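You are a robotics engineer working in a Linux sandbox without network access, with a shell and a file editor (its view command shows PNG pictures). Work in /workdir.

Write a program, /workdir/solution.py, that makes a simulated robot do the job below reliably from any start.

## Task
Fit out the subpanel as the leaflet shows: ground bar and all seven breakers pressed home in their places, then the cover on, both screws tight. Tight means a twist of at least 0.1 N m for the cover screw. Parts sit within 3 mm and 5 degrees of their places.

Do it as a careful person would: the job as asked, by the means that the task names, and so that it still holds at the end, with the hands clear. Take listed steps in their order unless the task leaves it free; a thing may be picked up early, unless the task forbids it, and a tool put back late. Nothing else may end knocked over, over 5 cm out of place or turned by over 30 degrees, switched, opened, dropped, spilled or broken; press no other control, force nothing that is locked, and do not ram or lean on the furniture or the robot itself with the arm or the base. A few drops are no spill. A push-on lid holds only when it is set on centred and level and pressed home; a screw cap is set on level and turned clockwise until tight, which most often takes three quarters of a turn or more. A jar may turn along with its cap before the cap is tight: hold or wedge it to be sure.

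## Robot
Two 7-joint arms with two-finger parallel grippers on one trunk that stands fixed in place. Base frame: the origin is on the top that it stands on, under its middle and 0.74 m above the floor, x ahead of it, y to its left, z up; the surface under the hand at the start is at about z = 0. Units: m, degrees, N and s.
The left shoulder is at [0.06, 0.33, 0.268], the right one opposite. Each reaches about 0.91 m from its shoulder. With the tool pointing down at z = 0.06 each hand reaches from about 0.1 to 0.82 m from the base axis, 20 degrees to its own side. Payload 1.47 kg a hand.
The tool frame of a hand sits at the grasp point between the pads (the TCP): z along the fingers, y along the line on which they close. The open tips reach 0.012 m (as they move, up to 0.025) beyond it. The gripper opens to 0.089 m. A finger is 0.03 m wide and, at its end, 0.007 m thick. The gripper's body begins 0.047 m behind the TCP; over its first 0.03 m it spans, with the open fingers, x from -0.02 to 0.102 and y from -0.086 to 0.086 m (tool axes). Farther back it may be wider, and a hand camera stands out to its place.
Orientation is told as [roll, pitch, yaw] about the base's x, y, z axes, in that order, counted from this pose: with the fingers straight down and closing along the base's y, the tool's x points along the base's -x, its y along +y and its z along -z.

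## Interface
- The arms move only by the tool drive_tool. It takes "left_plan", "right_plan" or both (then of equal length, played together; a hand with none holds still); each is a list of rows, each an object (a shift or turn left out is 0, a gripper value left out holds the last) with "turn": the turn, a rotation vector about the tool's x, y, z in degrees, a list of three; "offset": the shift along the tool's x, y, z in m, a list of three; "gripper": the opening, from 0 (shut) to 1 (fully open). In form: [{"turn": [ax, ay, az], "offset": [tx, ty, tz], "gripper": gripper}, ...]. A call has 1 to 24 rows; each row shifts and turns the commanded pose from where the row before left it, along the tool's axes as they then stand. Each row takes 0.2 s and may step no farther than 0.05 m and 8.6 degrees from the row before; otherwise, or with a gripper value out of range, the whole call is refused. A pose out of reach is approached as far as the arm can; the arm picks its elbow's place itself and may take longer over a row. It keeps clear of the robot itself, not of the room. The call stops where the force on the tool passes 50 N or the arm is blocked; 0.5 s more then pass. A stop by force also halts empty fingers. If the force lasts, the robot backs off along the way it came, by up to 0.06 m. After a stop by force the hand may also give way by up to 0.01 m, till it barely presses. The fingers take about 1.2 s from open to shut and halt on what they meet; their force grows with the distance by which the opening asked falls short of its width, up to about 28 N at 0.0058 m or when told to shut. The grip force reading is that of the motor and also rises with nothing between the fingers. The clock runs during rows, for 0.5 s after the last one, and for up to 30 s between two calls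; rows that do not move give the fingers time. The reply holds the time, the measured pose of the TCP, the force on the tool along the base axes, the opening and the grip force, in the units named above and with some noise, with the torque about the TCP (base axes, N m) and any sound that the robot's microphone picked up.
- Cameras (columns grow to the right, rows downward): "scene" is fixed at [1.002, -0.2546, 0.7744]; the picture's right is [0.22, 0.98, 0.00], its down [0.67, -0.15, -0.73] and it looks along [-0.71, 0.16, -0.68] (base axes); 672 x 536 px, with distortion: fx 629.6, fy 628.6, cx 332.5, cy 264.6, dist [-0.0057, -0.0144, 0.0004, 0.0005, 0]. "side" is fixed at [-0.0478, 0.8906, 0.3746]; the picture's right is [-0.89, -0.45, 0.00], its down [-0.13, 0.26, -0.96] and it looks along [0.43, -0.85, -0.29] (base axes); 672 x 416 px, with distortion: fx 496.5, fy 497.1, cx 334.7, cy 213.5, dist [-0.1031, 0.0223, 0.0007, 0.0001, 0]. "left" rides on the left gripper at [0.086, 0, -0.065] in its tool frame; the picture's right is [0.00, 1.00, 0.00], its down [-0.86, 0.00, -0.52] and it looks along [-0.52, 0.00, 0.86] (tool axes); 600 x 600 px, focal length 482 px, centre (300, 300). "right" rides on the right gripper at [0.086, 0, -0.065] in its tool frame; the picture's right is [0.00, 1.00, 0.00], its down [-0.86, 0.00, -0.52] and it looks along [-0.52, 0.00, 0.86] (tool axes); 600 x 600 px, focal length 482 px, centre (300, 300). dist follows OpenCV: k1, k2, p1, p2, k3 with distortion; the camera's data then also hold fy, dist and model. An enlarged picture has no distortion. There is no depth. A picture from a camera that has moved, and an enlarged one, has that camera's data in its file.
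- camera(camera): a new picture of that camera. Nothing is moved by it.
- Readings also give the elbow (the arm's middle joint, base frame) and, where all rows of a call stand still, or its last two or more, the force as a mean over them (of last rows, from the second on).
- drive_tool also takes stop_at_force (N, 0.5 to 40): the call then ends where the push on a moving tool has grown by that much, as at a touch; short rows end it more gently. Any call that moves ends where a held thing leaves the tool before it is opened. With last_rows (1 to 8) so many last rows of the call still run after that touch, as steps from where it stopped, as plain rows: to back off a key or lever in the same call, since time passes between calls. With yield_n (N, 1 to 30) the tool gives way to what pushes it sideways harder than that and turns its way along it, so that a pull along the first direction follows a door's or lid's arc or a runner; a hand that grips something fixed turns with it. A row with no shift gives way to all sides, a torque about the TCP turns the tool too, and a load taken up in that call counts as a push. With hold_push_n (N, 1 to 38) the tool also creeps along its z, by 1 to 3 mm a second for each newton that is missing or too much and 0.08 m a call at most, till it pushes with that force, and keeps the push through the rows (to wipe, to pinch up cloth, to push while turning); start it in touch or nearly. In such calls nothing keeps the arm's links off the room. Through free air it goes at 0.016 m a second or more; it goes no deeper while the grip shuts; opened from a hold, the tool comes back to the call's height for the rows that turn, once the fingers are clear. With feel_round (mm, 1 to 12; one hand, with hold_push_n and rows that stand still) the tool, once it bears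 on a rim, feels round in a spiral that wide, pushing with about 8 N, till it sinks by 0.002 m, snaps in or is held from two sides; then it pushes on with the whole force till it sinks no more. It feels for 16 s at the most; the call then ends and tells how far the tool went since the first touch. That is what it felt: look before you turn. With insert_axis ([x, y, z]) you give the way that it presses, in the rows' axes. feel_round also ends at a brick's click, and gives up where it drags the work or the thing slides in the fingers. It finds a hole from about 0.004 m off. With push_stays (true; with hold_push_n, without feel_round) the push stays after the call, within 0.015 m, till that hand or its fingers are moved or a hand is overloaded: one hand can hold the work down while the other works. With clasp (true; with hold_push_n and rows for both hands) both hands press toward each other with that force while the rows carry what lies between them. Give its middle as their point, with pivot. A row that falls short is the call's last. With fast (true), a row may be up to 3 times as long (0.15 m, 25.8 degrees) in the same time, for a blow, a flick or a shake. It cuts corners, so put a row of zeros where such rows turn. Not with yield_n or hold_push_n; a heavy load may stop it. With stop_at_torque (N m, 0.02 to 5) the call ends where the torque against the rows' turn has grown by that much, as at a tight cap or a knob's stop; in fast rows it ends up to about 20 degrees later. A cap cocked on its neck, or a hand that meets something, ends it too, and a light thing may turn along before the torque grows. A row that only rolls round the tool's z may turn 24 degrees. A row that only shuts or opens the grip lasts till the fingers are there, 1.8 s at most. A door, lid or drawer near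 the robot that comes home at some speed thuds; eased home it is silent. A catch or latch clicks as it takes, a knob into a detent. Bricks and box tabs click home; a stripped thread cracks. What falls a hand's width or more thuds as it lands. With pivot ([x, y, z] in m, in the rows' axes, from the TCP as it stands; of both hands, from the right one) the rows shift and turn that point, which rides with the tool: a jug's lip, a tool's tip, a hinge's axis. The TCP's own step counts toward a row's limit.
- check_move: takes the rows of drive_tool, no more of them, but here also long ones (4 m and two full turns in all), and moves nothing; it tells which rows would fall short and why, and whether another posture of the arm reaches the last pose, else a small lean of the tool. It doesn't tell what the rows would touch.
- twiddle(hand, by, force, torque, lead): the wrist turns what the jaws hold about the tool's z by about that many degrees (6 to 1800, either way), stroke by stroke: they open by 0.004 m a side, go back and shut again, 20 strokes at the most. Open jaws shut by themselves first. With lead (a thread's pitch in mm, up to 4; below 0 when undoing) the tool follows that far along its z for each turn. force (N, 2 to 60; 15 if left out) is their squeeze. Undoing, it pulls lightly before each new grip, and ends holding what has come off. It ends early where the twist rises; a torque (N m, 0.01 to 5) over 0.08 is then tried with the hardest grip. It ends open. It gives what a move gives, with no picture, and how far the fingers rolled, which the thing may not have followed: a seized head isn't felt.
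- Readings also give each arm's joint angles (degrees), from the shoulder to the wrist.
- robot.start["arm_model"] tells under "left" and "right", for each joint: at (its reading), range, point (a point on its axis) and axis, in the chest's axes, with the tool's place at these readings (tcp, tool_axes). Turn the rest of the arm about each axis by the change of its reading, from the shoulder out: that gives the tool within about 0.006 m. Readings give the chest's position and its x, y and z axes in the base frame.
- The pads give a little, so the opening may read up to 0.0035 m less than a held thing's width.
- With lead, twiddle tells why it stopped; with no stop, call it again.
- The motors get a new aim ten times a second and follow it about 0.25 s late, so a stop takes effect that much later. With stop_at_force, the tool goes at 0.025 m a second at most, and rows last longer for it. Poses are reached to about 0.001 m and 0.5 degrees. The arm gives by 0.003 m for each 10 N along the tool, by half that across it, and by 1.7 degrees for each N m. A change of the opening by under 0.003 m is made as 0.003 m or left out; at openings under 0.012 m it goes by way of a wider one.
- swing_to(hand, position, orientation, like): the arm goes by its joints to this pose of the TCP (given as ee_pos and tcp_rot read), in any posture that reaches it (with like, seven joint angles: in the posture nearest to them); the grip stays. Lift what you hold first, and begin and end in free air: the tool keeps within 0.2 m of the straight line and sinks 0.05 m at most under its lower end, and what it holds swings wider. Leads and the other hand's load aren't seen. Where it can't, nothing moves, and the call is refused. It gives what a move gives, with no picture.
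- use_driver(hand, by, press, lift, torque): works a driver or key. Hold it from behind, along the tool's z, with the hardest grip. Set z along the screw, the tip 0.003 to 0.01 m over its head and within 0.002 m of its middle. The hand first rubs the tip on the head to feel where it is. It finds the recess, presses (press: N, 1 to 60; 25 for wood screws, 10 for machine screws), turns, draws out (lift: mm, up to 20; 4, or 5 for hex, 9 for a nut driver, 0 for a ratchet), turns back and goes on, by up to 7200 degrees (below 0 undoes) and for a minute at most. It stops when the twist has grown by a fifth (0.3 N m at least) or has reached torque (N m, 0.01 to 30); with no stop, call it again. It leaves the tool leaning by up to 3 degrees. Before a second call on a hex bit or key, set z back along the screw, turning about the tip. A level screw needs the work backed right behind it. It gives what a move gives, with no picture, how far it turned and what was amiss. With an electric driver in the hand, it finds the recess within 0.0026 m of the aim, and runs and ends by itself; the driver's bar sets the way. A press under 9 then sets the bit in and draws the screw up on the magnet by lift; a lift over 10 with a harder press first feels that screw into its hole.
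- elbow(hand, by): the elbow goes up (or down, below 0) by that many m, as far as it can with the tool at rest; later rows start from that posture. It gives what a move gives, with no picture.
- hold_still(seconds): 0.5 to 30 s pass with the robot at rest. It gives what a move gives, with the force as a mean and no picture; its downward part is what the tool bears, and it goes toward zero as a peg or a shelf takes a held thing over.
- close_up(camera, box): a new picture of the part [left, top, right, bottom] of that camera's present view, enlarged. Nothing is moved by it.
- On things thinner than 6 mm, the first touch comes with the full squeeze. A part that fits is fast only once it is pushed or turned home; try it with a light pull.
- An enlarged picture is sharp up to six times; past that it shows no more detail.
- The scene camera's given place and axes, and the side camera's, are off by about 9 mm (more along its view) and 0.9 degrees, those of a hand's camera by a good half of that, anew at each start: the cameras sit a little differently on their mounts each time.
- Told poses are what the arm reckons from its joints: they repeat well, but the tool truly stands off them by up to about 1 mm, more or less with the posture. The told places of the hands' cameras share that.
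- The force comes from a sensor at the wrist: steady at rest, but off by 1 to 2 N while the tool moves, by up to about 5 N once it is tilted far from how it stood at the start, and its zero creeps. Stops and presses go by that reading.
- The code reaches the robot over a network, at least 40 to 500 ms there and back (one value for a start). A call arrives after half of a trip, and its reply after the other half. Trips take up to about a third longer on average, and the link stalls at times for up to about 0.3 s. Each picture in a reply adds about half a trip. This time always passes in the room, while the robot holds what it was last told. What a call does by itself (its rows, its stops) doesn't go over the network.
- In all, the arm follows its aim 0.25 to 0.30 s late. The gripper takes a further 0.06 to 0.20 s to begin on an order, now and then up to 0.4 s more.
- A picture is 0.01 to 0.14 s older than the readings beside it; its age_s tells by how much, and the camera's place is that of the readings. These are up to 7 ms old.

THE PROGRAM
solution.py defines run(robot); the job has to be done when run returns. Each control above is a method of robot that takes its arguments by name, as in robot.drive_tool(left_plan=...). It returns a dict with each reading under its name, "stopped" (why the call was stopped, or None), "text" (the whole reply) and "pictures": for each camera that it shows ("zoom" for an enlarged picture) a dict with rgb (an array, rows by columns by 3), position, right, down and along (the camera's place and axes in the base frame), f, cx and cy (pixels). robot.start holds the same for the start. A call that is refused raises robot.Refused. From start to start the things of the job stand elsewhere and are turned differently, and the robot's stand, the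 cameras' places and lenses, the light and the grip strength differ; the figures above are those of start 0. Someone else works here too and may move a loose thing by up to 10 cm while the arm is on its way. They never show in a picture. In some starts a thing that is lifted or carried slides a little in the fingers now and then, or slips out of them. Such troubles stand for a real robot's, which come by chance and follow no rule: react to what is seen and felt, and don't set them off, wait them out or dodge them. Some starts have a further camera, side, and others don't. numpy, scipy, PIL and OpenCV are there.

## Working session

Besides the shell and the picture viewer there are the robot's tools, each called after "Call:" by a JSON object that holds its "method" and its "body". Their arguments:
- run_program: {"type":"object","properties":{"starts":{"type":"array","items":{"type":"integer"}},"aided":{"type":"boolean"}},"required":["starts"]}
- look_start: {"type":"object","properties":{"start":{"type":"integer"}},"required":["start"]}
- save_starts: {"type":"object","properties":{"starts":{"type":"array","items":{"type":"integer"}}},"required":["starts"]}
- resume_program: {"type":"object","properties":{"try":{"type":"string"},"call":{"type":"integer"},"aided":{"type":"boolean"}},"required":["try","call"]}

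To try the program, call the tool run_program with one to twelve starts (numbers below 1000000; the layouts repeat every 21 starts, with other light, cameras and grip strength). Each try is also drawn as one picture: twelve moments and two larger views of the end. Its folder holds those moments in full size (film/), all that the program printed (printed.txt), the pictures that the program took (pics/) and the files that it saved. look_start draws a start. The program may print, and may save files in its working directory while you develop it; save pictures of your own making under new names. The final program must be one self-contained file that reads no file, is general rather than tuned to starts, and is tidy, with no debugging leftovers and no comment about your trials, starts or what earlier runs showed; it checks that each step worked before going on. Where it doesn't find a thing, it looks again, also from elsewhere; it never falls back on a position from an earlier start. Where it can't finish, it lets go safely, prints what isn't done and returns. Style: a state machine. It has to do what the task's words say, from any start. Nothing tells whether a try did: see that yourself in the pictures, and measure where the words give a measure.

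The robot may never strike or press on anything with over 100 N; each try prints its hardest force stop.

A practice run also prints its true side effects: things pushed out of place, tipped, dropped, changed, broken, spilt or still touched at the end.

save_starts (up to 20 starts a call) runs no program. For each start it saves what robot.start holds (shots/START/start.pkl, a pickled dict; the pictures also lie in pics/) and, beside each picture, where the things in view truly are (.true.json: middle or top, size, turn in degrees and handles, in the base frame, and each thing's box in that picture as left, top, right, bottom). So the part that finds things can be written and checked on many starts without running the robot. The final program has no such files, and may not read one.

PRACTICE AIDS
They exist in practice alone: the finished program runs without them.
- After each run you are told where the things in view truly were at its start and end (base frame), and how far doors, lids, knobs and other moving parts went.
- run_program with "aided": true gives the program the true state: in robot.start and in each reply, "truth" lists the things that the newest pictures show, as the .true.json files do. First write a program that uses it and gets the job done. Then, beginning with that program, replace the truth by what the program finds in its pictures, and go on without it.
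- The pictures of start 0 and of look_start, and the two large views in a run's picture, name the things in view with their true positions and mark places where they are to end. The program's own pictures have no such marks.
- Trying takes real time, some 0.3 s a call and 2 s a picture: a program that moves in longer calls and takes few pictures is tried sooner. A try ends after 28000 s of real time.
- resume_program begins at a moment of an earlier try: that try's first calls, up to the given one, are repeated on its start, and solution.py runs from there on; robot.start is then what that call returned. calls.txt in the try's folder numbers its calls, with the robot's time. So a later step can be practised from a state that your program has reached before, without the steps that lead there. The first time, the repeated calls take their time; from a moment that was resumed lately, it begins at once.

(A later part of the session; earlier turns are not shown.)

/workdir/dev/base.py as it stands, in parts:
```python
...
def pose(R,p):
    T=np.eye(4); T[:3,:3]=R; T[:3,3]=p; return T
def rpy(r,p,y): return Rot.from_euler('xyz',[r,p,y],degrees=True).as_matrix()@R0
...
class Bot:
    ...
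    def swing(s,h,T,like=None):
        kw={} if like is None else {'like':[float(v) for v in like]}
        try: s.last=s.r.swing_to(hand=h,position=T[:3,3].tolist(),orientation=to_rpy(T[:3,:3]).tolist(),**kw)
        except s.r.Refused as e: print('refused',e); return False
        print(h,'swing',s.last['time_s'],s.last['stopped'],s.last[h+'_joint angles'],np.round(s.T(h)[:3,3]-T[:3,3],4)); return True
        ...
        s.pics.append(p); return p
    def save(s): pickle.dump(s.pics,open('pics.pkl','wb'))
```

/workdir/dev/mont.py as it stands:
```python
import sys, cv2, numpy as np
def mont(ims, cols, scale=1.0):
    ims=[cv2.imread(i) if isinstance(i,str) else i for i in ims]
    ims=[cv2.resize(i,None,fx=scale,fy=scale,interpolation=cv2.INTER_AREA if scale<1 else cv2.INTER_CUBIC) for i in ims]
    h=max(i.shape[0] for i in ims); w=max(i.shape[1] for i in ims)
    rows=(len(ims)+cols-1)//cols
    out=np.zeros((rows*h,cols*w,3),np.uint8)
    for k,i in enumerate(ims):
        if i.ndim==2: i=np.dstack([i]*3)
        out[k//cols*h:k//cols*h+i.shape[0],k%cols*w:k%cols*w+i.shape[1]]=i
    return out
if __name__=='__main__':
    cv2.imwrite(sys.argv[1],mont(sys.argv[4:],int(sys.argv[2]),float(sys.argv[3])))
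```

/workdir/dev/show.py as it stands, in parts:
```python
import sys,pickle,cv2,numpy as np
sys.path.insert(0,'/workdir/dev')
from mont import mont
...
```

View /workdir/v/b.png

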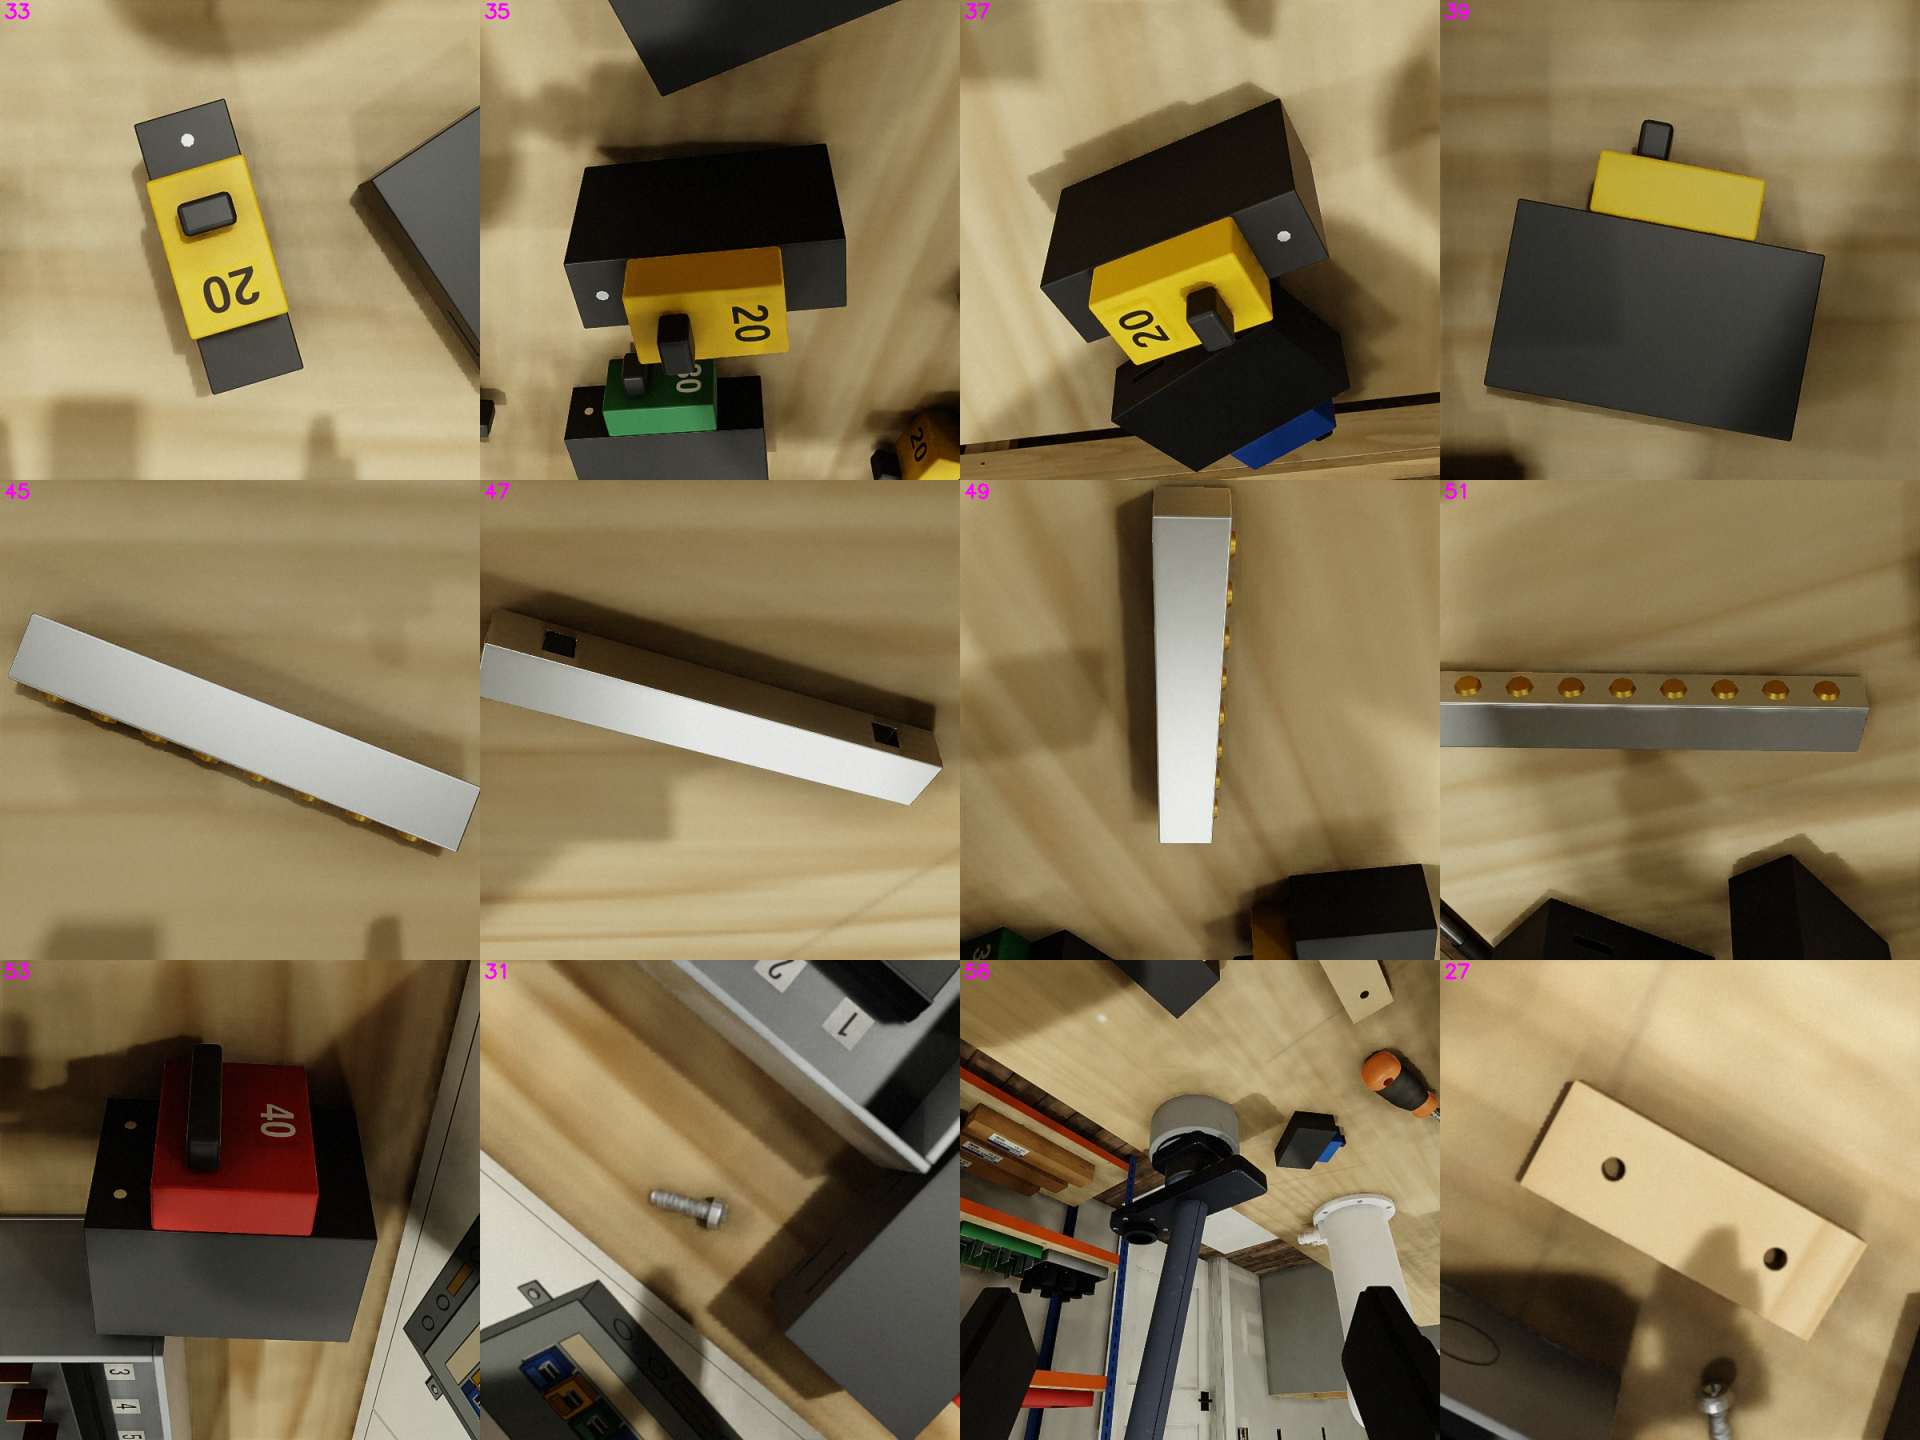

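View /workdir/v/a.png

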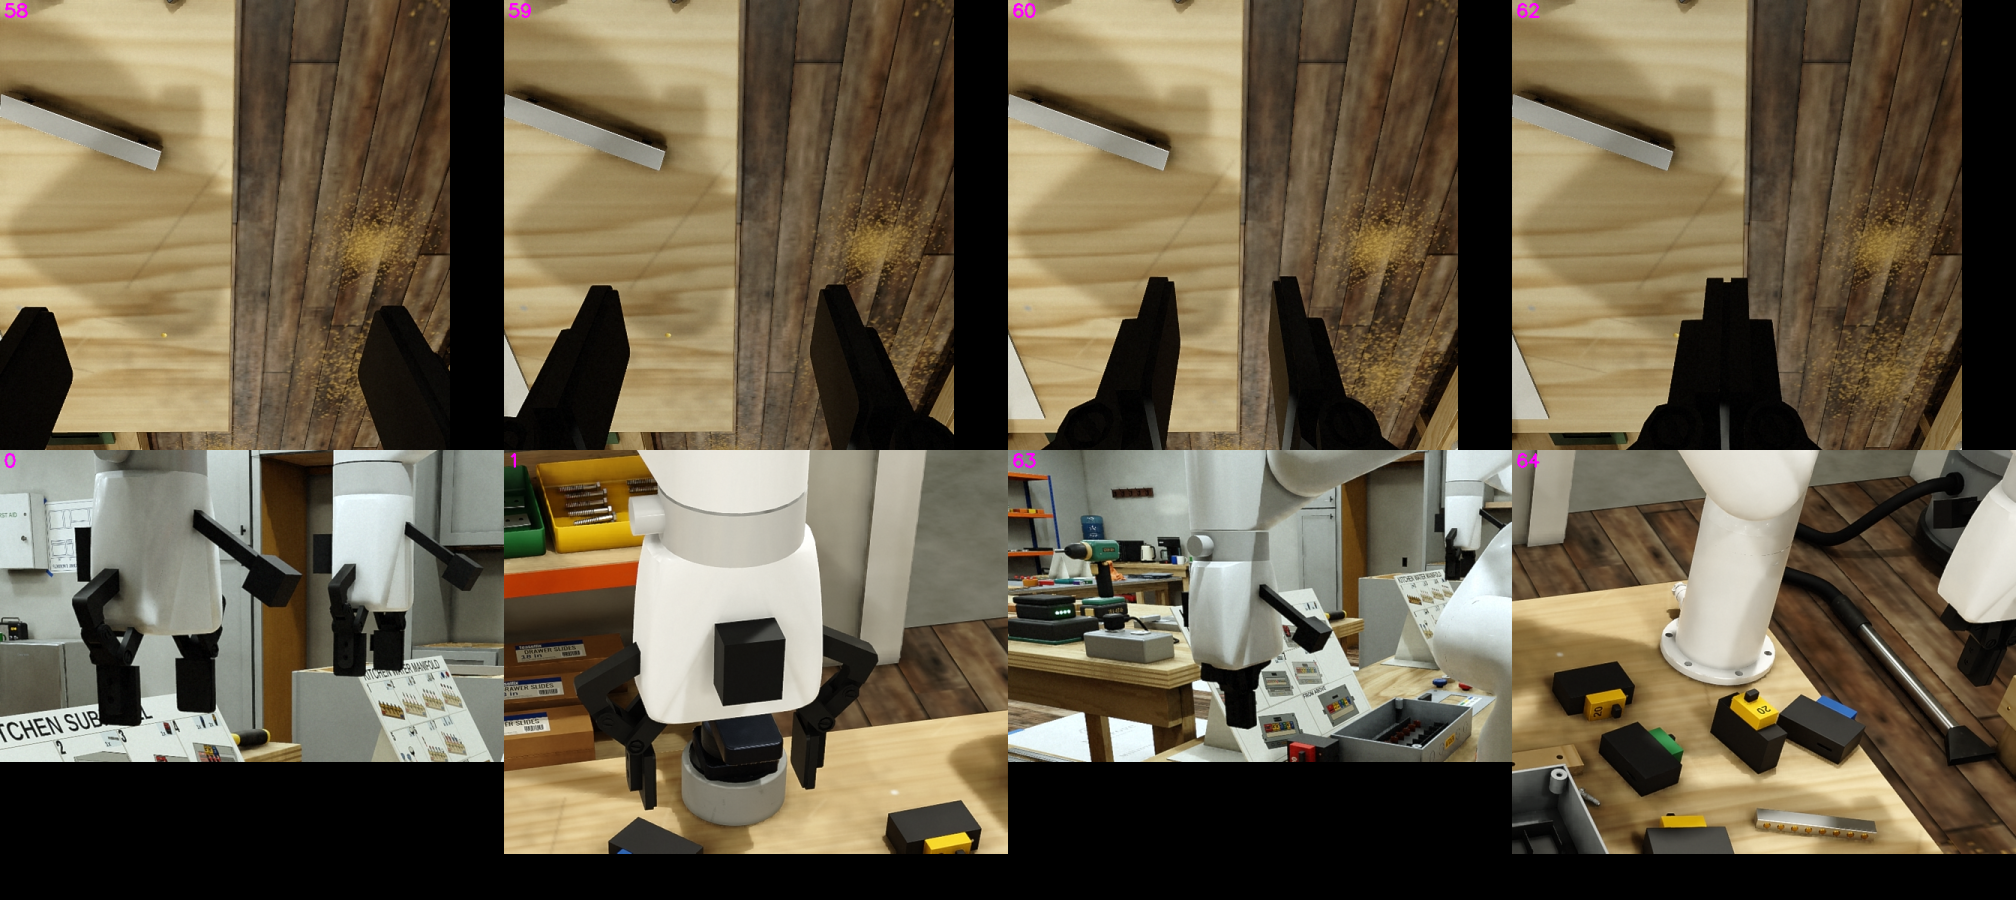

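```bash
cd /workdir; cat > dev/ba.py <<'E'
import sys,pickle,cv2,numpy as np,itertools
sys.path.insert(0,'/workdir/dev')
from base import *
from scipy.optimize import least_squares
def camT(p):
    R=np.array([p['right'],p['down'],p['along']]).T
    u,_,v=np.linalg.svd(R); return pose(u@v,p['position'])
def dT(x): return pose(Rot.from_rotvec(x[3:]).as_matrix(),x[:3])
def rays(p,uv): return np.c_[(uv[:,0]-p['cx'])/p['f'],(uv[:,1]-p['cy'])/p['f'],np.ones(len(uv))]
def gap(T1,r1,T2,r2):
    a=r1@T1[:3,:3].T; b=r2@T2[:3,:3].T
    n=np.cross(a,b); n/=np.linalg.norm(n,axis=1)[:,None]
    return n@(T2[:3,3]-T1[:3,3])
def calib(P):
    sift=cv2.SIFT_create(3000,contrastThreshold=0.01)
    F=[]
    for p in P:
        g=cv2.cvtColor(p['rgb'],cv2.COLOR_RGB2GRAY); m=np.full(g.shape,255,np.uint8)
        if p['f']<500: m[385:,:115]=0; m[385:,465:]=0
        k,d=sift.detectAndCompute(cv2.GaussianBlur(g,(0,0),0.7),m); F.append((np.array([q.pt for q in k])+0.5-0.25,d))
    M=[]; bf=cv2.BFMatcher()
    for i,j in itertools.combinations(range(len(P)),2):
        if np.linalg.norm(P[i]['position']-P[j]['position'])<0.02: continue
        m=[(a.queryIdx,a.trainIdx) for a,b in bf.knnMatch(F[i][1],F[j][1],k=2) if a.distance<0.7*b.distance]
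        if len(m)<5: continue
        m=np.array(m); r1=rays(P[i],F[i][0][m[:,0]]); r2=rays(P[j],F[j][0][m[:,1]])
        ok=np.abs(gap(camT(P[i]),r1,camT(P[j]),r2))<0.02
        if ok.sum()>=5: M.append((i,j,r1[ok],r2[ok]))
    Ts=[camT(p) for p in P]
    def res(x): 
        D=dT(x); return np.concatenate([gap(Ts[i]@D,r1,Ts[j]@D,r2) for i,j,r1,r2 in M])
    x=np.zeros(6)
    for s in (0.003,0.001,0.0004): x=least_squares(res,x,loss='cauchy',f_scale=s,x_scale=0.01).x
    r=res(x); print(len(M),len(r),np.percentile(np.abs(r),[25,50,75])*1000,x[:3]*1000,np.degrees(x[3:]))
    return x
if __name__=='__main__':
    P=pickle.load(open(sys.argv[1],'rb')); out={}
    for h in('right','left'):
        Q=[p for p in P if p['cam']==h and not p['tag'].startswith('w')]
        out[h]=calib(Q); calib(Q[::2]); calib(Q[1::2])
    pickle.dump(out,open(sys.argv[1].replace('pics.pkl','he.pkl'),'wb'))
    for i in(58,59,60,61,62):
        p=P[i]; T=pose(rpy(*p['state']['left_tcp_rot']),p['state']['left_ee_pos']); print(np.round(np.linalg.inv(T)@camT(p),4)[:3].ravel(),p['state']['left_opening'],p['state']['left_gripper_force'])
E
time python3 dev/ba.py runs/004_start0/pics.pkl
```

```text
177 4701 [0.13953906 0.36020958 1.48578374] [ 4.05321052  2.6204902  -0.60302396] [0.61015159 0.07251325 0.33979365]
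72 1974 [0.18971465 0.43854299 1.38729904] [ 3.99689899  2.35422569 -0.65704236] [0.56737341 0.09122223 0.33392667]
31 1516 [0.10013253 0.2162272  0.5878746 ] [ 4.00423635  3.14801039 -0.54079342] [0.69460616 0.07538612 0.27875684]
80 800 [ 0.38736983  3.00188745 11.00738924] [ 2.11812176 -1.44359873  2.19487943] [-0.21625647  0.41089127  0.21393374]
33 370 [0.52420001 1.79511424 9.65149212] [ 1.91747516 -1.55606023  2.03083633] [-0.24461341  0.46081595  0.21485989]
14 145 [0.28568904 3.35473745 7.38525219] [16.0057058   2.92377403 13.10350659] [ 0.94926174 -3.63265662  2.24861938]
[ 7.000e-04 -8.567e-01 -5.158e-01  8.650e-02  1.000e+00  5.000e-04
  6.000e-04  1.300e-03 -3.000e-04 -5.158e-01  8.567e-01 -6.470e-02] 0.0889 0.2
[ 8.000e-04 -8.568e-01 -5.157e-01  8.650e-02  1.000e+00 -3.000e-04
  2.000e-03  1.200e-03 -1.900e-03 -5.157e-01  8.568e-01 -6.480e-02] 0.06 0.0
[ 7.000e-04 -8.568e-01 -5.157e-01  8.650e-02  1.000e+00 -4.000e-04
  1.900e-03  1.200e-03 -1.800e-03 -5.157e-01  8.568e-01 -6.470e-02] 0.03 0.0
[ 7.000e-04 -8.568e-01 -5.157e-01  8.650e-02  1.000e+00 -3.000e-04
  1.900e-03  1.200e-03 -1.800e-03 -5.157e-01  8.568e-01 -6.480e-02] 0.0122 0.0
[ 7.000e-04 -8.568e-01 -5.157e-01  8.650e-02  1.000e+00 -3.000e-04
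  1.900e-03  1.200e-03 -1.800e-03 -5.157e-01  8.568e-01 -6.470e-02] 0.0 22.9
real	0m13.299s
user	0m20.802s
sys	0m0.799s
```

```bash
cd /workdir; python3 - <<'E'
import sys; sys.path.insert(0,'dev')
from ba import *
np.set_printoptions(suppress=True,linewidth=200)
P=pickle.load(open('runs/004_start0/pics.pkl','rb'))
for i,p in enumerate(P):
    h=p['cam']
    if h in('left','right') and i%4==0:
        T=pose(rpy(*p['state'][h+'_tcp_rot']),p['state'][h+'_ee_pos']); D=np.linalg.inv(T)@camT(p)
        print(i,h,np.round(D[:3,3]*1000,1),np.round(np.degrees(Rot.from_matrix(MOUNT[:3,:3].T@D[:3,:3]).as_rotvec()),2),p['f'],p['cx'],p['age_s'])
for s in range(8):
    S=pickle.load(open(f'shots/{s}/start.pkl','rb'))
    for h in('left','right'):
        p=S['pictures'][h]; T=pose(rpy(*S[h+'_tcp_rot']),S[h+'_ee_pos']); D=np.linalg.inv(T)@camT(p)
        print(s,h,np.round(D[:3,3]*1000,1),np.round(np.degrees(Rot.from_matrix(MOUNT[:3,:3].T@D[:3,:3]).as_rotvec()),2),p['f'],p['cx'],S[h+'_ee_pos'],S[h+'_tcp_rot'],list(S['pictures']))
E
```

```text
4 right [ 85.6   1.2 -64.6] [0.05 0.02 0.04] 482.3 300.0 0.041
8 right [ 85.6  -0.5 -64.6] [-0.1   0.05  0.06] 482.3 300.0 0.044
12 right [ 87.6   0.1 -64.1] [-0.2  -0.24 -0.27] 482.3 300.0 0.036
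16 right [ 85.6   1.3 -65. ] [ 0.    0.   -0.09] 482.3 300.0 0.053
20 right [ 84.9  -0.6 -64.2] [-0.08  0.09  0.04] 482.3 300.0 0.037
24 right [ 85.6   1.3 -64.7] [ 0.   -0.01  0.02] 482.3 300.0 0.047
28 right [ 85.6  -0.4 -65.2] [-0.31  0.18 -0.02] 482.3 300.0 0.05
32 left [ 86.4   1.6 -65.5] [-0.   -0.12 -0.12] 482.3 300.0 0.032
36 left [ 85.   -0.  -64.7] [-0.07  0.11  0.02] 482.3 300.0 0.023
40 left [ 86.4   1.6 -65.1] [0.02 0.05 0.04] 482.3 300.0 0.03
44 left [ 86.8   1.3 -65.6] [-0.03  0.01  0.03] 482.3 300.0 0.024
48 left [ 86.9  -0.6 -65.1] [-0.02 -0.07 -0.11] 482.3 300.0 0.019
52 left [ 87.4  -0.4 -65.4] [ 0.02 -0.02 -0.02] 482.3 300.0 0.051
56 left [ 86.9  -0.9 -65.3] [-0.12 -0.07 -0.12] 482.3 300.0 0.042
60 left [ 86.5   1.2 -64.7] [0.02 0.11 0.02] 482.3 300.0 0.032
0 left [ 86.5   1.3 -65.1] [0.05 0.09 0.  ] 482.3 300.0 [0.3951, 0.2414, 0.3008] [0.0, -0.1, 0.1] ['scene', 'right', 'left', 'side']
0 right [ 85.5   1.2 -64.5] [0.03 0.04 0.07] 482.3 300.0 [0.3777, -0.1034, 0.3129] [0.0, 0.0, 0.1] ['scene', 'right', 'left', 'side']
1 left [ 87.5   0.6 -65.2] [-0.07  0.02 -0.06] 482.3 300.0 [0.0677, 0.7304, 0.2986] [0.0, 0.0, 0.0] ['scene', 'right', 'left', 'side']
1 right [ 87.1   1.2 -64.3] [-0.08  0.08 -0.05] 482.3 300.0 [0.3874, 0.0576, 0.3399] [0.0, 0.0, 0.0] ['scene', 'right', 'left', 'side']
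2 left [ 86.5   1.3 -65.3] [-0.09 -0.03 -0.13] 482.3 300.0 [0.068, 0.7306, 0.3373] [0.0, 0.0, 0.0] ['scene', 'right', 'left', 'side']
2 right [ 86.1   1.6 -64.2] [-0.08 -0.05 -0.1 ] 482.3 300.0 [0.3894, 0.0425, 0.3525] [0.0, 0.0, 0.0] ['scene', 'right', 'left', 'side']
3 left [ 86.5   1.2 -65.1] [ 0.05 -0.05  0.04] 482.3 300.0 [0.361, 0.2898, 0.3697] [0.2, -0.2, 0.1] ['scene', 'right', 'left', 'side']
3 right [ 85.3   1.1 -64.1] [ 0.02 -0.04  0.07] 482.3 300.0 [0.4603, -0.047, 0.2693] [0.0, 0.0, 0.0] ['scene', 'right', 'left', 'side']
4 left [ 88.2   0.9 -64.7] [-0.1   0.04 -0.02] 482.3 300.0 [0.0682, 0.7305, 0.3508] [-0.1, 0.0, 0.1] ['scene', 'right', 'left', 'side']
4 right [ 86.2   1.5 -64.3] [-0.08 -0.02 -0.11] 482.3 300.0 [0.4621, 0.0253, 0.341] [0.0, 0.0, 0.0] ['scene', 'right', 'left', 'side']
5 left [ 87.8   1.4 -64.8] [-0.07  0.04 -0.02] 482.3 300.0 [0.0689, 0.7301, 0.349] [0.1, 0.0, 0.0] ['scene', 'right', 'left', 'side']
5 right [ 90.8   1.6 -61.7] [-0.1   0.06 -0.04] 482.3 300.0 [0.3875, 0.0588, 0.3002] [0.0, 0.0, 0.0] ['scene', 'right', 'left', 'side']
6 left [ 86.4   1.2 -65. ] [-0.22  0.08  0.09] 482.3 300.0 [0.0682, 0.7303, 0.364] [0.0, 0.0, 0.0] ['scene', 'right', 'left', 'side']
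6 right [ 85.7   1.2 -64.1] [-0.17  0.04  0.06] 482.3 300.0 [0.3842, 0.0759, 0.3469] [0.0, 0.0, 0.0] ['scene', 'right', 'left', 'side']
7 left [ 85.2   0.1 -65. ] [-0.1  -0.03  0.01] 482.3 300.0 [0.4017, 0.3384, 0.3185] [0.0, -0.1, 0.1] ['scene', 'right', 'left', 'side']
7 right [ 85.3  -0.7 -64.3] [-0.15 -0.02 -0.04] 482.3 300.0 [0.4625, 0.0105, 0.2933] [0.0, 0.0, 0.0] ['scene', 'right', 'left', 'side']
```

```bash
cd /workdir; python3 - <<'E'
import sys; sys.path.insert(0,'dev')
import ba
from ba import *
np.set_printoptions(suppress=True,linewidth=200,precision=3)
P=pickle.load(open('runs/004_start0/pics.pkl','rb'))
for h in('right','left'):
    A=[];B=[]
    for p in P:
        if p['cam']==h and p['f']<500:
            T=pose(rpy(*p['state'][h+'_tcp_rot']),p['state'][h+'_ee_pos']); D=np.linalg.inv(T)@camT(p)
            A.append(np.c_[np.eye(3),T[:3,:3].T]); B.append(D[:3,3]*1000)
            print(np.array(p['state'][h+'_ee_pos']),np.array(p['state'][h+'_tcp_rot']),T[:3,:3]@(D[:3,3]*1000-[86,0,-65]))
    A=np.vstack(A);B=np.concatenate(B); x=np.linalg.lstsq(A,B,rcond=None)[0]; print(h,x,np.std(A@x-B))
Q=[dict(p) for p in P if p['cam']=='right']
for p in Q:
    T=pose(rpy(*p['state']['right_tcp_rot']),p['state']['right_ee_pos']); p['position']=T[:3,3]+camT(p)[:3,:3]@MOUNT[:3,:3].T@MOUNT[:3,3]
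calib(Q)
E
```

```text
[ 0.4  -0.06  0.26] [-0.2 31.2  0.1] [ 0.29   1.243 -0.649]
[ 0.311 -0.06   0.198] [0.2 6.2 0. ] [ 0.377  1.227 -0.407]
[ 0.34  -0.096  0.23 ] [ 0.  11.2 60.1] [ 0.06   0.688 -0.566]
[ 0.367 -0.1    0.23 ] [  0.1  11.2 100.1] [ 0.408  0.405 -0.466]
[ 0.33  -0.007  0.226] [ -0.1   5.9 -60.1] [ 0.514  1.577 -0.896]
[0.371 0.    0.225] [   0.2    6.2 -100.4] [ 0.457  1.671 -0.707]
[ 0.432 -0.047  0.252] [   0.1    5.8 -170. ] [ 0.829  1.472 -0.658]
[ 0.42 -0.36  0.23] [-0.1 30.9 -0.2] [ 0.313  1.345 -0.239]
[ 0.295 -0.36   0.164] [-0.1 -8.9  0. ] [ 0.621  1.187 -0.712]
[ 0.38  -0.442  0.187] [ 0.  -4.1 90. ] [ 0.6    1.127 -0.685]
[ 0.38  -0.278  0.186] [  0.2  -3.9 -90. ] [ 0.927  1.378 -0.9  ]
[ 0.25 -0.12  0.15] [ 0.1 31.1  0.3] [ 0.163  1.323 -0.479]
[0.227 0.07  0.125] [-0.1 21.2 29.8] [ 0.536  0.667 -0.601]
[ 0.109 -0.084  0.125] [ 0.  21.2 60. ] [ 0.537  0.181 -0.001]
[0.491 0.057 0.152] [ 0.  26.  40.1] [ 0.23   0.835 -0.222]
right [ 86.312   0.029 -64.372   0.686   1.149  -0.016] 0.21016941589604582
[0.26 0.29 0.15] [ 0.4 31.2  0.1] [-0.11   1.623  0.652]
[0.212 0.336 0.147] [  0.1  -9.  -80.3] [-0.363  1.469 -0.046]
[0.212 0.244 0.148] [ 0. -9. 80.] [ 0.216  1.065 -0.146]
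[0.38 0.17 0.11] [ 0.2 31.2  0.3] [-0.312  1.536  0.051]
[0.298 0.17  0.109] [ -0.1 -14.    0. ] [-0.43   1.587  0.036]
[0.34  0.217 0.128] [ -0.1  -9.  -89.9] [-0.147  1.291  0.354]
[0.38  0.3   0.089] [ 0.  31.3  0.3] [-0.386  1.308  0.882]
[0.311 0.3   0.095] [  0.  -14.1  -0.2] [0.843 0.954 0.809]
[0.354 0.34  0.109] [   0.1  -14.2 -109.9] [-0.299  1.075 -0.117]
[0.38  0.285 0.109] [ -0.1 -14.  159.9] [ 0.009  1.287 -0.164]
[0.446 0.167 0.143] [ -0.1 -13.9 -89.7] [-0.395  1.404  0.063]
[0.456 0.1   0.184] [  0.2  21.1 -45.1] [-0.722  1.502  0.599]
[0.154 0.184 0.284] [   0.2  -29.1 -129.9] [-0.105  1.255 -0.17 ]
[0.35 0.4  0.2 ] [ 0.1 -0.1  0.1] [-0.487  1.264 -0.25 ]
[0.35 0.4  0.2 ] [ 0.  -0.1  0.1] [-0.487  1.15  -0.25 ]
[0.35 0.4  0.2 ] [ 0.  -0.1  0.1] [-0.487  1.15  -0.35 ]
[0.35 0.4  0.2 ] [ 0.  -0.1  0.1] [-0.487  1.15  -0.25 ]
[0.35 0.4  0.2 ] [ 0.  -0.1  0.1] [-0.487  1.15  -0.35 ]
left [ 86.217  -0.094 -64.42   -0.071   1.312   0.633] 0.294798065644402
177 4702 [0.181 0.417 1.492] [ 3.994  1.543 -0.352] [0.484 0.105 0.404]
```

```bash
cd /workdir; cat > dev/tri.py <<'E'
import sys; sys.path.insert(0,'/workdir/dev')
from ba import *
np.set_printoptions(suppress=True,linewidth=200,precision=2)
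P=pickle.load(open('/workdir/runs/004_start0/pics.pkl','rb')); HE=pickle.load(open('/workdir/runs/004_start0/he.pkl','rb'))
def CT(p): return camT(p)@dT(HE[p['cam']])
def proj(p,X):
    T=CT(p); c=(X-T[:3,3])@T[:3,:3]; return c[...,:2]/c[...,2:]*p['f']+[p['cx'],p['cy']]
def tri(obs):
    A=np.zeros((3,3));b=np.zeros(3)
    for i,u,v in obs:
        T=CT(P[i]); d=T[:3,:3]@rays(P[i],np.array([[u,v]]))[0]; d/=np.linalg.norm(d); M=np.eye(3)-np.outer(d,d); A+=M;b+=M@T[:3,3]
    X=np.linalg.solve(A,b); return X*1000,[round(float(np.linalg.norm(proj(P[i],X)-[u,v])),1) for i,u,v in obs]
def rect(p,z,x0,x1,y0,y1,s):
    X,Y=np.meshgrid(np.arange(x0,x1,s)+s/2,np.arange(y0,y1,s)+s/2,indexing='ij')
    uv=(proj(p,np.dstack([X,Y,np.full_like(X,z)]))-0.5).astype(np.float32)
    return cv2.remap(p['rgb'],uv[...,0],uv[...,1],cv2.INTER_CUBIC)
if __name__=='__main__':
    print('boss near',tri([(2,490,167),(4,568,183),(10,266,49)]))
    print('boss far',tri([(2,96,386),(6,82,191),(10,272,510)]))
    print('pin1',tri([(2,353,186),(4,371,190),(6,435,316),(10,206,207)]))
    print('pin2',tri([(2,234,186),(4,207,191),(6,375,201),(10,151,320)]))
    print('corner nl',tri([(2,507,146),(4,598,153),(10,252,11)]))
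    print('corner fl',tri([(2,510,406),(6,311,540),(10,538,197)]))
    print('corner nr',tri([(2,80,149),(6,326,8)]))
    print('corner fr',tri([(2,80,409),(6,52,187)]))
    print('stab1',tri([(2,435,305),(4,461,322),(6,360,428),(10,380,182)]))
    print('stab8',tri([(2,154,306),(4,121,326),(6,204,180),(10,228,425)]))
    print('num1',tri([(2,427,352),(6,316,434),(10,426,205)]))
    print('ear',tri([(6,188,87),(16,520,246)]))
    print('knob',tri([(16,248,360),(18,246,364)]),tri([(16,332,362),(18,333,365)]))
    print('holes',tri([(16,477,205),(18,544,201)]),tri([(16,106,397),(18,101,378)]))
    print('cov',tri([(16,499,182),(18,586,169)]),tri([(16,86,421),(18,85,394)]))
E
python3 dev/tri.py
```

```text
boss near (array([276.32,  65.79,  57.11]), [0.7, 1.0, 0.8])
boss far (array([ 413.64, -183.93,   54.89]), [0.7, 0.5, 0.3])
pin1 (array([282.83, -18.62,  36.39]), [0.6, 0.9, 0.8, 0.9])
pin2 (array([282.8 , -98.81,  36.38]), [1.0, 0.7, 0.7, 0.4])
corner nl (array([263.7 ,  75.82,  57.92]), [1.4, 1.4, 1.7])
corner fl (array([425.68,  75.71,  58.67]), [1.1, 1.0, 0.9])
corner nr (array([ 263.93, -192.49,   58.46]), [0.0, 0.0])
corner fr (array([ 427.87, -194.51,   52.05]), [1.2, 1.5])
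stab1 (array([362.84,  39.65,  21.63]), [1.0, 1.4, 1.6, 1.9])
stab8 (array([ 362.5 , -157.03,   24.12]), [1.1, 0.8, 0.6, 0.6])
num1 (array([398.42,  39.66,   2.31]), [1.1, 0.4, 1.3])
ear (array([ 344.75, -206.14,    4.93]), [0.3, 0.2])
knob (array([ 419.24, -388.6 ,   12.8 ]), [1.0, 1.1]) (array([ 420.96, -334.38,   12.43]), [0.5, 0.5])
holes (array([ 316.03, -233.77,    1.28]), [0.3, 0.4]) (array([ 445.2 , -487.54,    0.37]), [0.1, 0.2])
cov (array([ 300.09, -218.1 ,   -0.25]), [0.5, 0.8]) (array([ 461.35, -502.04,    0.34]), [1.0, 1.0])
```

```bash
cd /workdir; cat > dev/dims.py <<'E'
import sys; sys.path.insert(0,'/workdir/dev')
from tri import *
from scipy.ndimage import map_coordinates
def seg(a,b,n=12,m=0.08):
    a,b=np.array(a,float),np.array(b,float); t=np.linspace(m,1-m,n)[:,None]
    return a+t*(b-a),np.tile((b-a)/np.linalg.norm(b-a),(n,1))
def rectz(x0,x1,y0,y1,z,n=12):
    c=[(x0,y0,z),(x1,y0,z),(x1,y1,z),(x0,y1,z)]
    return [seg(c[i],c[(i+1)%4],n) for i in range(4)]
def circ(x,y,z,r,n=16):
    t=np.arange(n)*2*np.pi/n
    return [(np.c_[x+r*np.cos(t),y+r*np.sin(t),np.full(n,z)],np.c_[-np.sin(t),np.cos(t),0*t])]
def boxe(lo,hi,n=8):
    out=rectz(lo[0],hi[0],lo[1],hi[1],lo[2],n)+rectz(lo[0],hi[0],lo[1],hi[1],hi[2],n)
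    return out+[seg((x,y,lo[2]),(x,y,hi[2]),n) for x in(lo[0],hi[0]) for y in(lo[1],hi[1])]
def hidden(X,c,boxes):
    h=np.zeros(len(X),bool); d=c-X; d[np.abs(d)<1e-9]=1e-9
    for lo,hi in boxes:
        a=(np.array(lo)+3e-4-X)/d; b=(np.array(hi)-3e-4-X)/d
        t0=np.minimum(a,b).max(1); t1=np.maximum(a,b).min(1); h|=(t0<t1)&(t1>0)&(t0<1)
    return h
def fitdims(model,p0,idx,radii=(8,4,3,2,2),fixed=(),free_he=False,draw=True,sig=0.0004,pics=None):
    Q=[(pics or P)[i] for i in idx]; names=[k for k in p0 if k not in fixed]; n=len(names)
    ims=[cv2.GaussianBlur(np.sqrt(p['rgb'].astype(np.float32)),(0,0),0.8) for p in Q]
    gid=np.unique(np.array(idx)//2,return_inverse=True)[1]
    x=np.r_[[p0[k] for k in names],np.zeros(6+6*(gid.max()+1))]
    def build(x):
        d=dict(p0); d.update(zip(names,x)); S,B,T=model(d)
        return np.vstack([s[0] for s in S]),np.vstack([s[1] for s in S]),B,T
    def cam(x,k): return CT(Q[k])@dT(x[n:n+6]*1e-3)@dT(x[n+6+6*gid[k]:n+12+6*gid[k]]*1e-3)
    def pj(p,C,X):
        c=(X-C[:3,3])@C[:3,:3]; return c[:,:2]/c[:,2:]*p['f']+[p['cx'],p['cy']]
    for R in radii:
        X,D,B,T=build(x); obs=[]
        for k,p in enumerate(Q):
            C=np.linalg.inv(T)@cam(x,k); uv=pj(p,C,X); t=pj(p,C,X+D*1e-4)-uv; t/=np.linalg.norm(t,axis=1)[:,None]; nn=np.c_[-t[:,1],t[:,0]]
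            ok=~hidden(X,C[:3,3],B)&(uv>10).all(1)&(uv<590).all(1)
            if p['f']<500: ok&=~((uv[:,1]>385)&(np.abs(uv[:,0]-300)>160))
            Rr=R*p['f']/482; s=np.arange(-Rr-.5,Rr+.6,.25)
            pts=uv[:,None,None]+s[None,:,None,None]*nn[:,None,None]+np.array([-1.5,0,1.5])[None,None,:,None]*t[:,None,None]-.5
            v=np.stack([map_coordinates(ims[k][...,c],[pts[...,1],pts[...,0]],order=1) for c in range(3)],-1).mean(2)
            g=np.linalg.norm(v[:,4:]-v[:,:-4],axis=2); ss=s[2:-2]; j=(g*np.exp(-.5*(ss/Rr)**2*.5)).argmax(1)
            ok&=(j>0)&(j<len(ss)-1)&(g.max(1)>0.35); i=np.where(ok)[0]
            obs.append((i,nn[i],uv[i]+ss[j[i]][:,None]*nn[i]))
        def res(x):
            X,D,B,T=build(x); Ti=np.linalg.inv(T)
            r=[((pj(Q[k],Ti@cam(x,k),X[i])-q)*nn).sum(1)*482/Q[k]['f'] for k,(i,nn,q) in enumerate(obs)]
            return np.concatenate(r)
        def full(x):
            r=res(x); c=R/5; r=np.sign(r)*c*np.sqrt(np.log1p((r/c)**2))
            return np.r_[r,x[n:n+6]*(0.01 if free_he else 100),(x[n+6:].reshape(-1,6)/np.array([sig*1e3]*3+[0.7]*3)).ravel()*1.0]
        x=least_squares(full,x,max_nfev=15).x
    r=res(x); print('n',len(r),'res',np.percentile(np.abs(r),[50,90])); print({k:round(float(v),2) for k,v in zip(names,x)}); 
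    if free_he: print('he',x[n:n+6]); print(x[n+6:].reshape(-1,6).std(0))
    X,D,B,T=build(x); out=[]
    for k,p in enumerate(Q):
        im=cv2.resize(p['rgb'][:,:,::-1],None,fx=2,fy=2,interpolation=cv2.INTER_CUBIC); C=np.linalg.inv(T)@cam(x,k)
        for u in pj(p,C,X[~hidden(X,C[:3,3],B)]): cv2.circle(im,tuple((u*2*16-8).astype(int).tolist()),24,(255,0,255),-1,cv2.LINE_AA,4)
        out.append(im)
    d=dict(p0); d.update(zip(names,x)); return d,out
def TT(d): return pose(Rot.from_euler('z',d['yaw'],degrees=True).as_matrix(),np.array([d['x'],d['y'],d.get('z',0)])*1e-3)
E
cat > dev/d1.py <<'E'
from dims import *
from mont import mont
def panel(d):
    g={k:v*1e-3 for k,v in d.items()}; a,b,h,w=g['a'],g['b'],g['h'],g['w']
    S=rectz(-a,a,-b,b,h,20)+rectz(-a+w,a-w,-b+w,b-w,h,20)
    for s in(1,-1): S+=circ(-s*g['bx'],s*g['by'],g['bz'],g['br'])+circ(-s*g['bx'],s*g['by'],g['bz'],g['hr'],8)+circ(g['px'],s*g['py'],g['pz'],g['pr'],8)
    for i in range(8):
        y=(3.5-i)*g['pitch']; S+=rectz(g['nx']-g['na'],g['nx']+g['na'],y-g['nb'],y+g['nb'],g['nz'],3)
    B=[((-a,-b,0),(-a+w,b,h)),((a-w,-b,0),(a,b,h)),((-a,-b,0),(a,-b+w,h)),((-a,b-w,0),(a,b,h)),((0.035,-.113,0),(0.042,.113,0.02))]
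    return S,B,TT(d)
p0=dict(x=345,y=-59,yaw=0,a=81,b=134,h=58,w=3,bx=69,by=125,bz=56,br=8,hr=3,px=-62,py=40,pz=36,pr=2.3,pitch=28,nx=53.5,na=6,nb=6,nz=2.5)
d,o=fitdims(panel,p0,list(range(2,16)),radii=(3,2,2,1.5,1.5),free_he=True)
def cover(d):
    g={k:v*1e-3 for k,v in d.items()}; a,b,h=g['a'],g['b'],g['h']
    S=rectz(-a,a,-b,b,h,20)+rectz(g['w0'],g['w1'],-g['wb'],g['wb'],h,12)+rectz(g['l0'],g['l1'],-g['lb'],g['lb'],h,12)
    for s in(1,-1): S+=rectz(-s*g['bx']-g['hr'],-s*g['bx']+g['hr'],s*g['by']-g['hr'],s*g['by']+g['hr'],h,3)
    kb=((g['k0'],-g['kb'],h),(g['k1'],g['kb'],g['kz'])); S+=boxe(*kb)
    return S,[kb],TT(d)
p0=dict(x=380.7,y=-360.3,yaw=-1.7,a=86,b=139,h=2,w0=-21,w1=22,wb=112,l0=-57,l1=-26,lb=112,bx=69,by=125,hr=4,k0=37,k1=49,kb=27,kz=22)
d2,o2=fitdims(cover,p0,list(range(16,24)),radii=(5,3,2,2,1.5))
cv2.imwrite('../v/a.png',mont([o[2],o[5],o2[2],o2[5]],2,0.75))
E
cd dev; time python3 d1.py
```

```text
n 2805 res [0.23 0.5 ]
{'x': 344.93, 'y': -58.54, 'yaw': -0.35, 'a': 82.47, 'b': 135.77, 'h': 57.76, 'w': 2.97, 'bx': 68.97, 'by': 125.35, 'bz': 57.74, 'br': 7.97, 'hr': 2.11, 'px': -62.43, 'py': 40.23, 'pz': 38.06, 'pr': 2.12, 'pitch': 28.17, 'nx': 54.0, 'na': 6.4, 'nb': 6.18, 'nz': 3.28}
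he [ 0.31 -0.18 -2.52 -1.32 -0.9   7.49]
[0.12 0.15 0.2  0.16 0.16 0.23]
n 1632 res [0.24 0.58]
{'x': 380.3, 'y': -360.26, 'yaw': -1.91, 'a': 85.65, 'b': 138.7, 'h': 1.79, 'w0': -21.58, 'w1': 21.68, 'wb': 112.14, 'l0': -57.02, 'l1': -28.76, 'lb': 112.12, 'bx': 68.34, 'by': 124.26, 'hr': 4.08, 'k0': 38.44, 'k1': 51.41, 'kb': 27.21, 'kz': 20.61}
real	0m10.639s
user	0m19.325s
sys	0m0.271s
```

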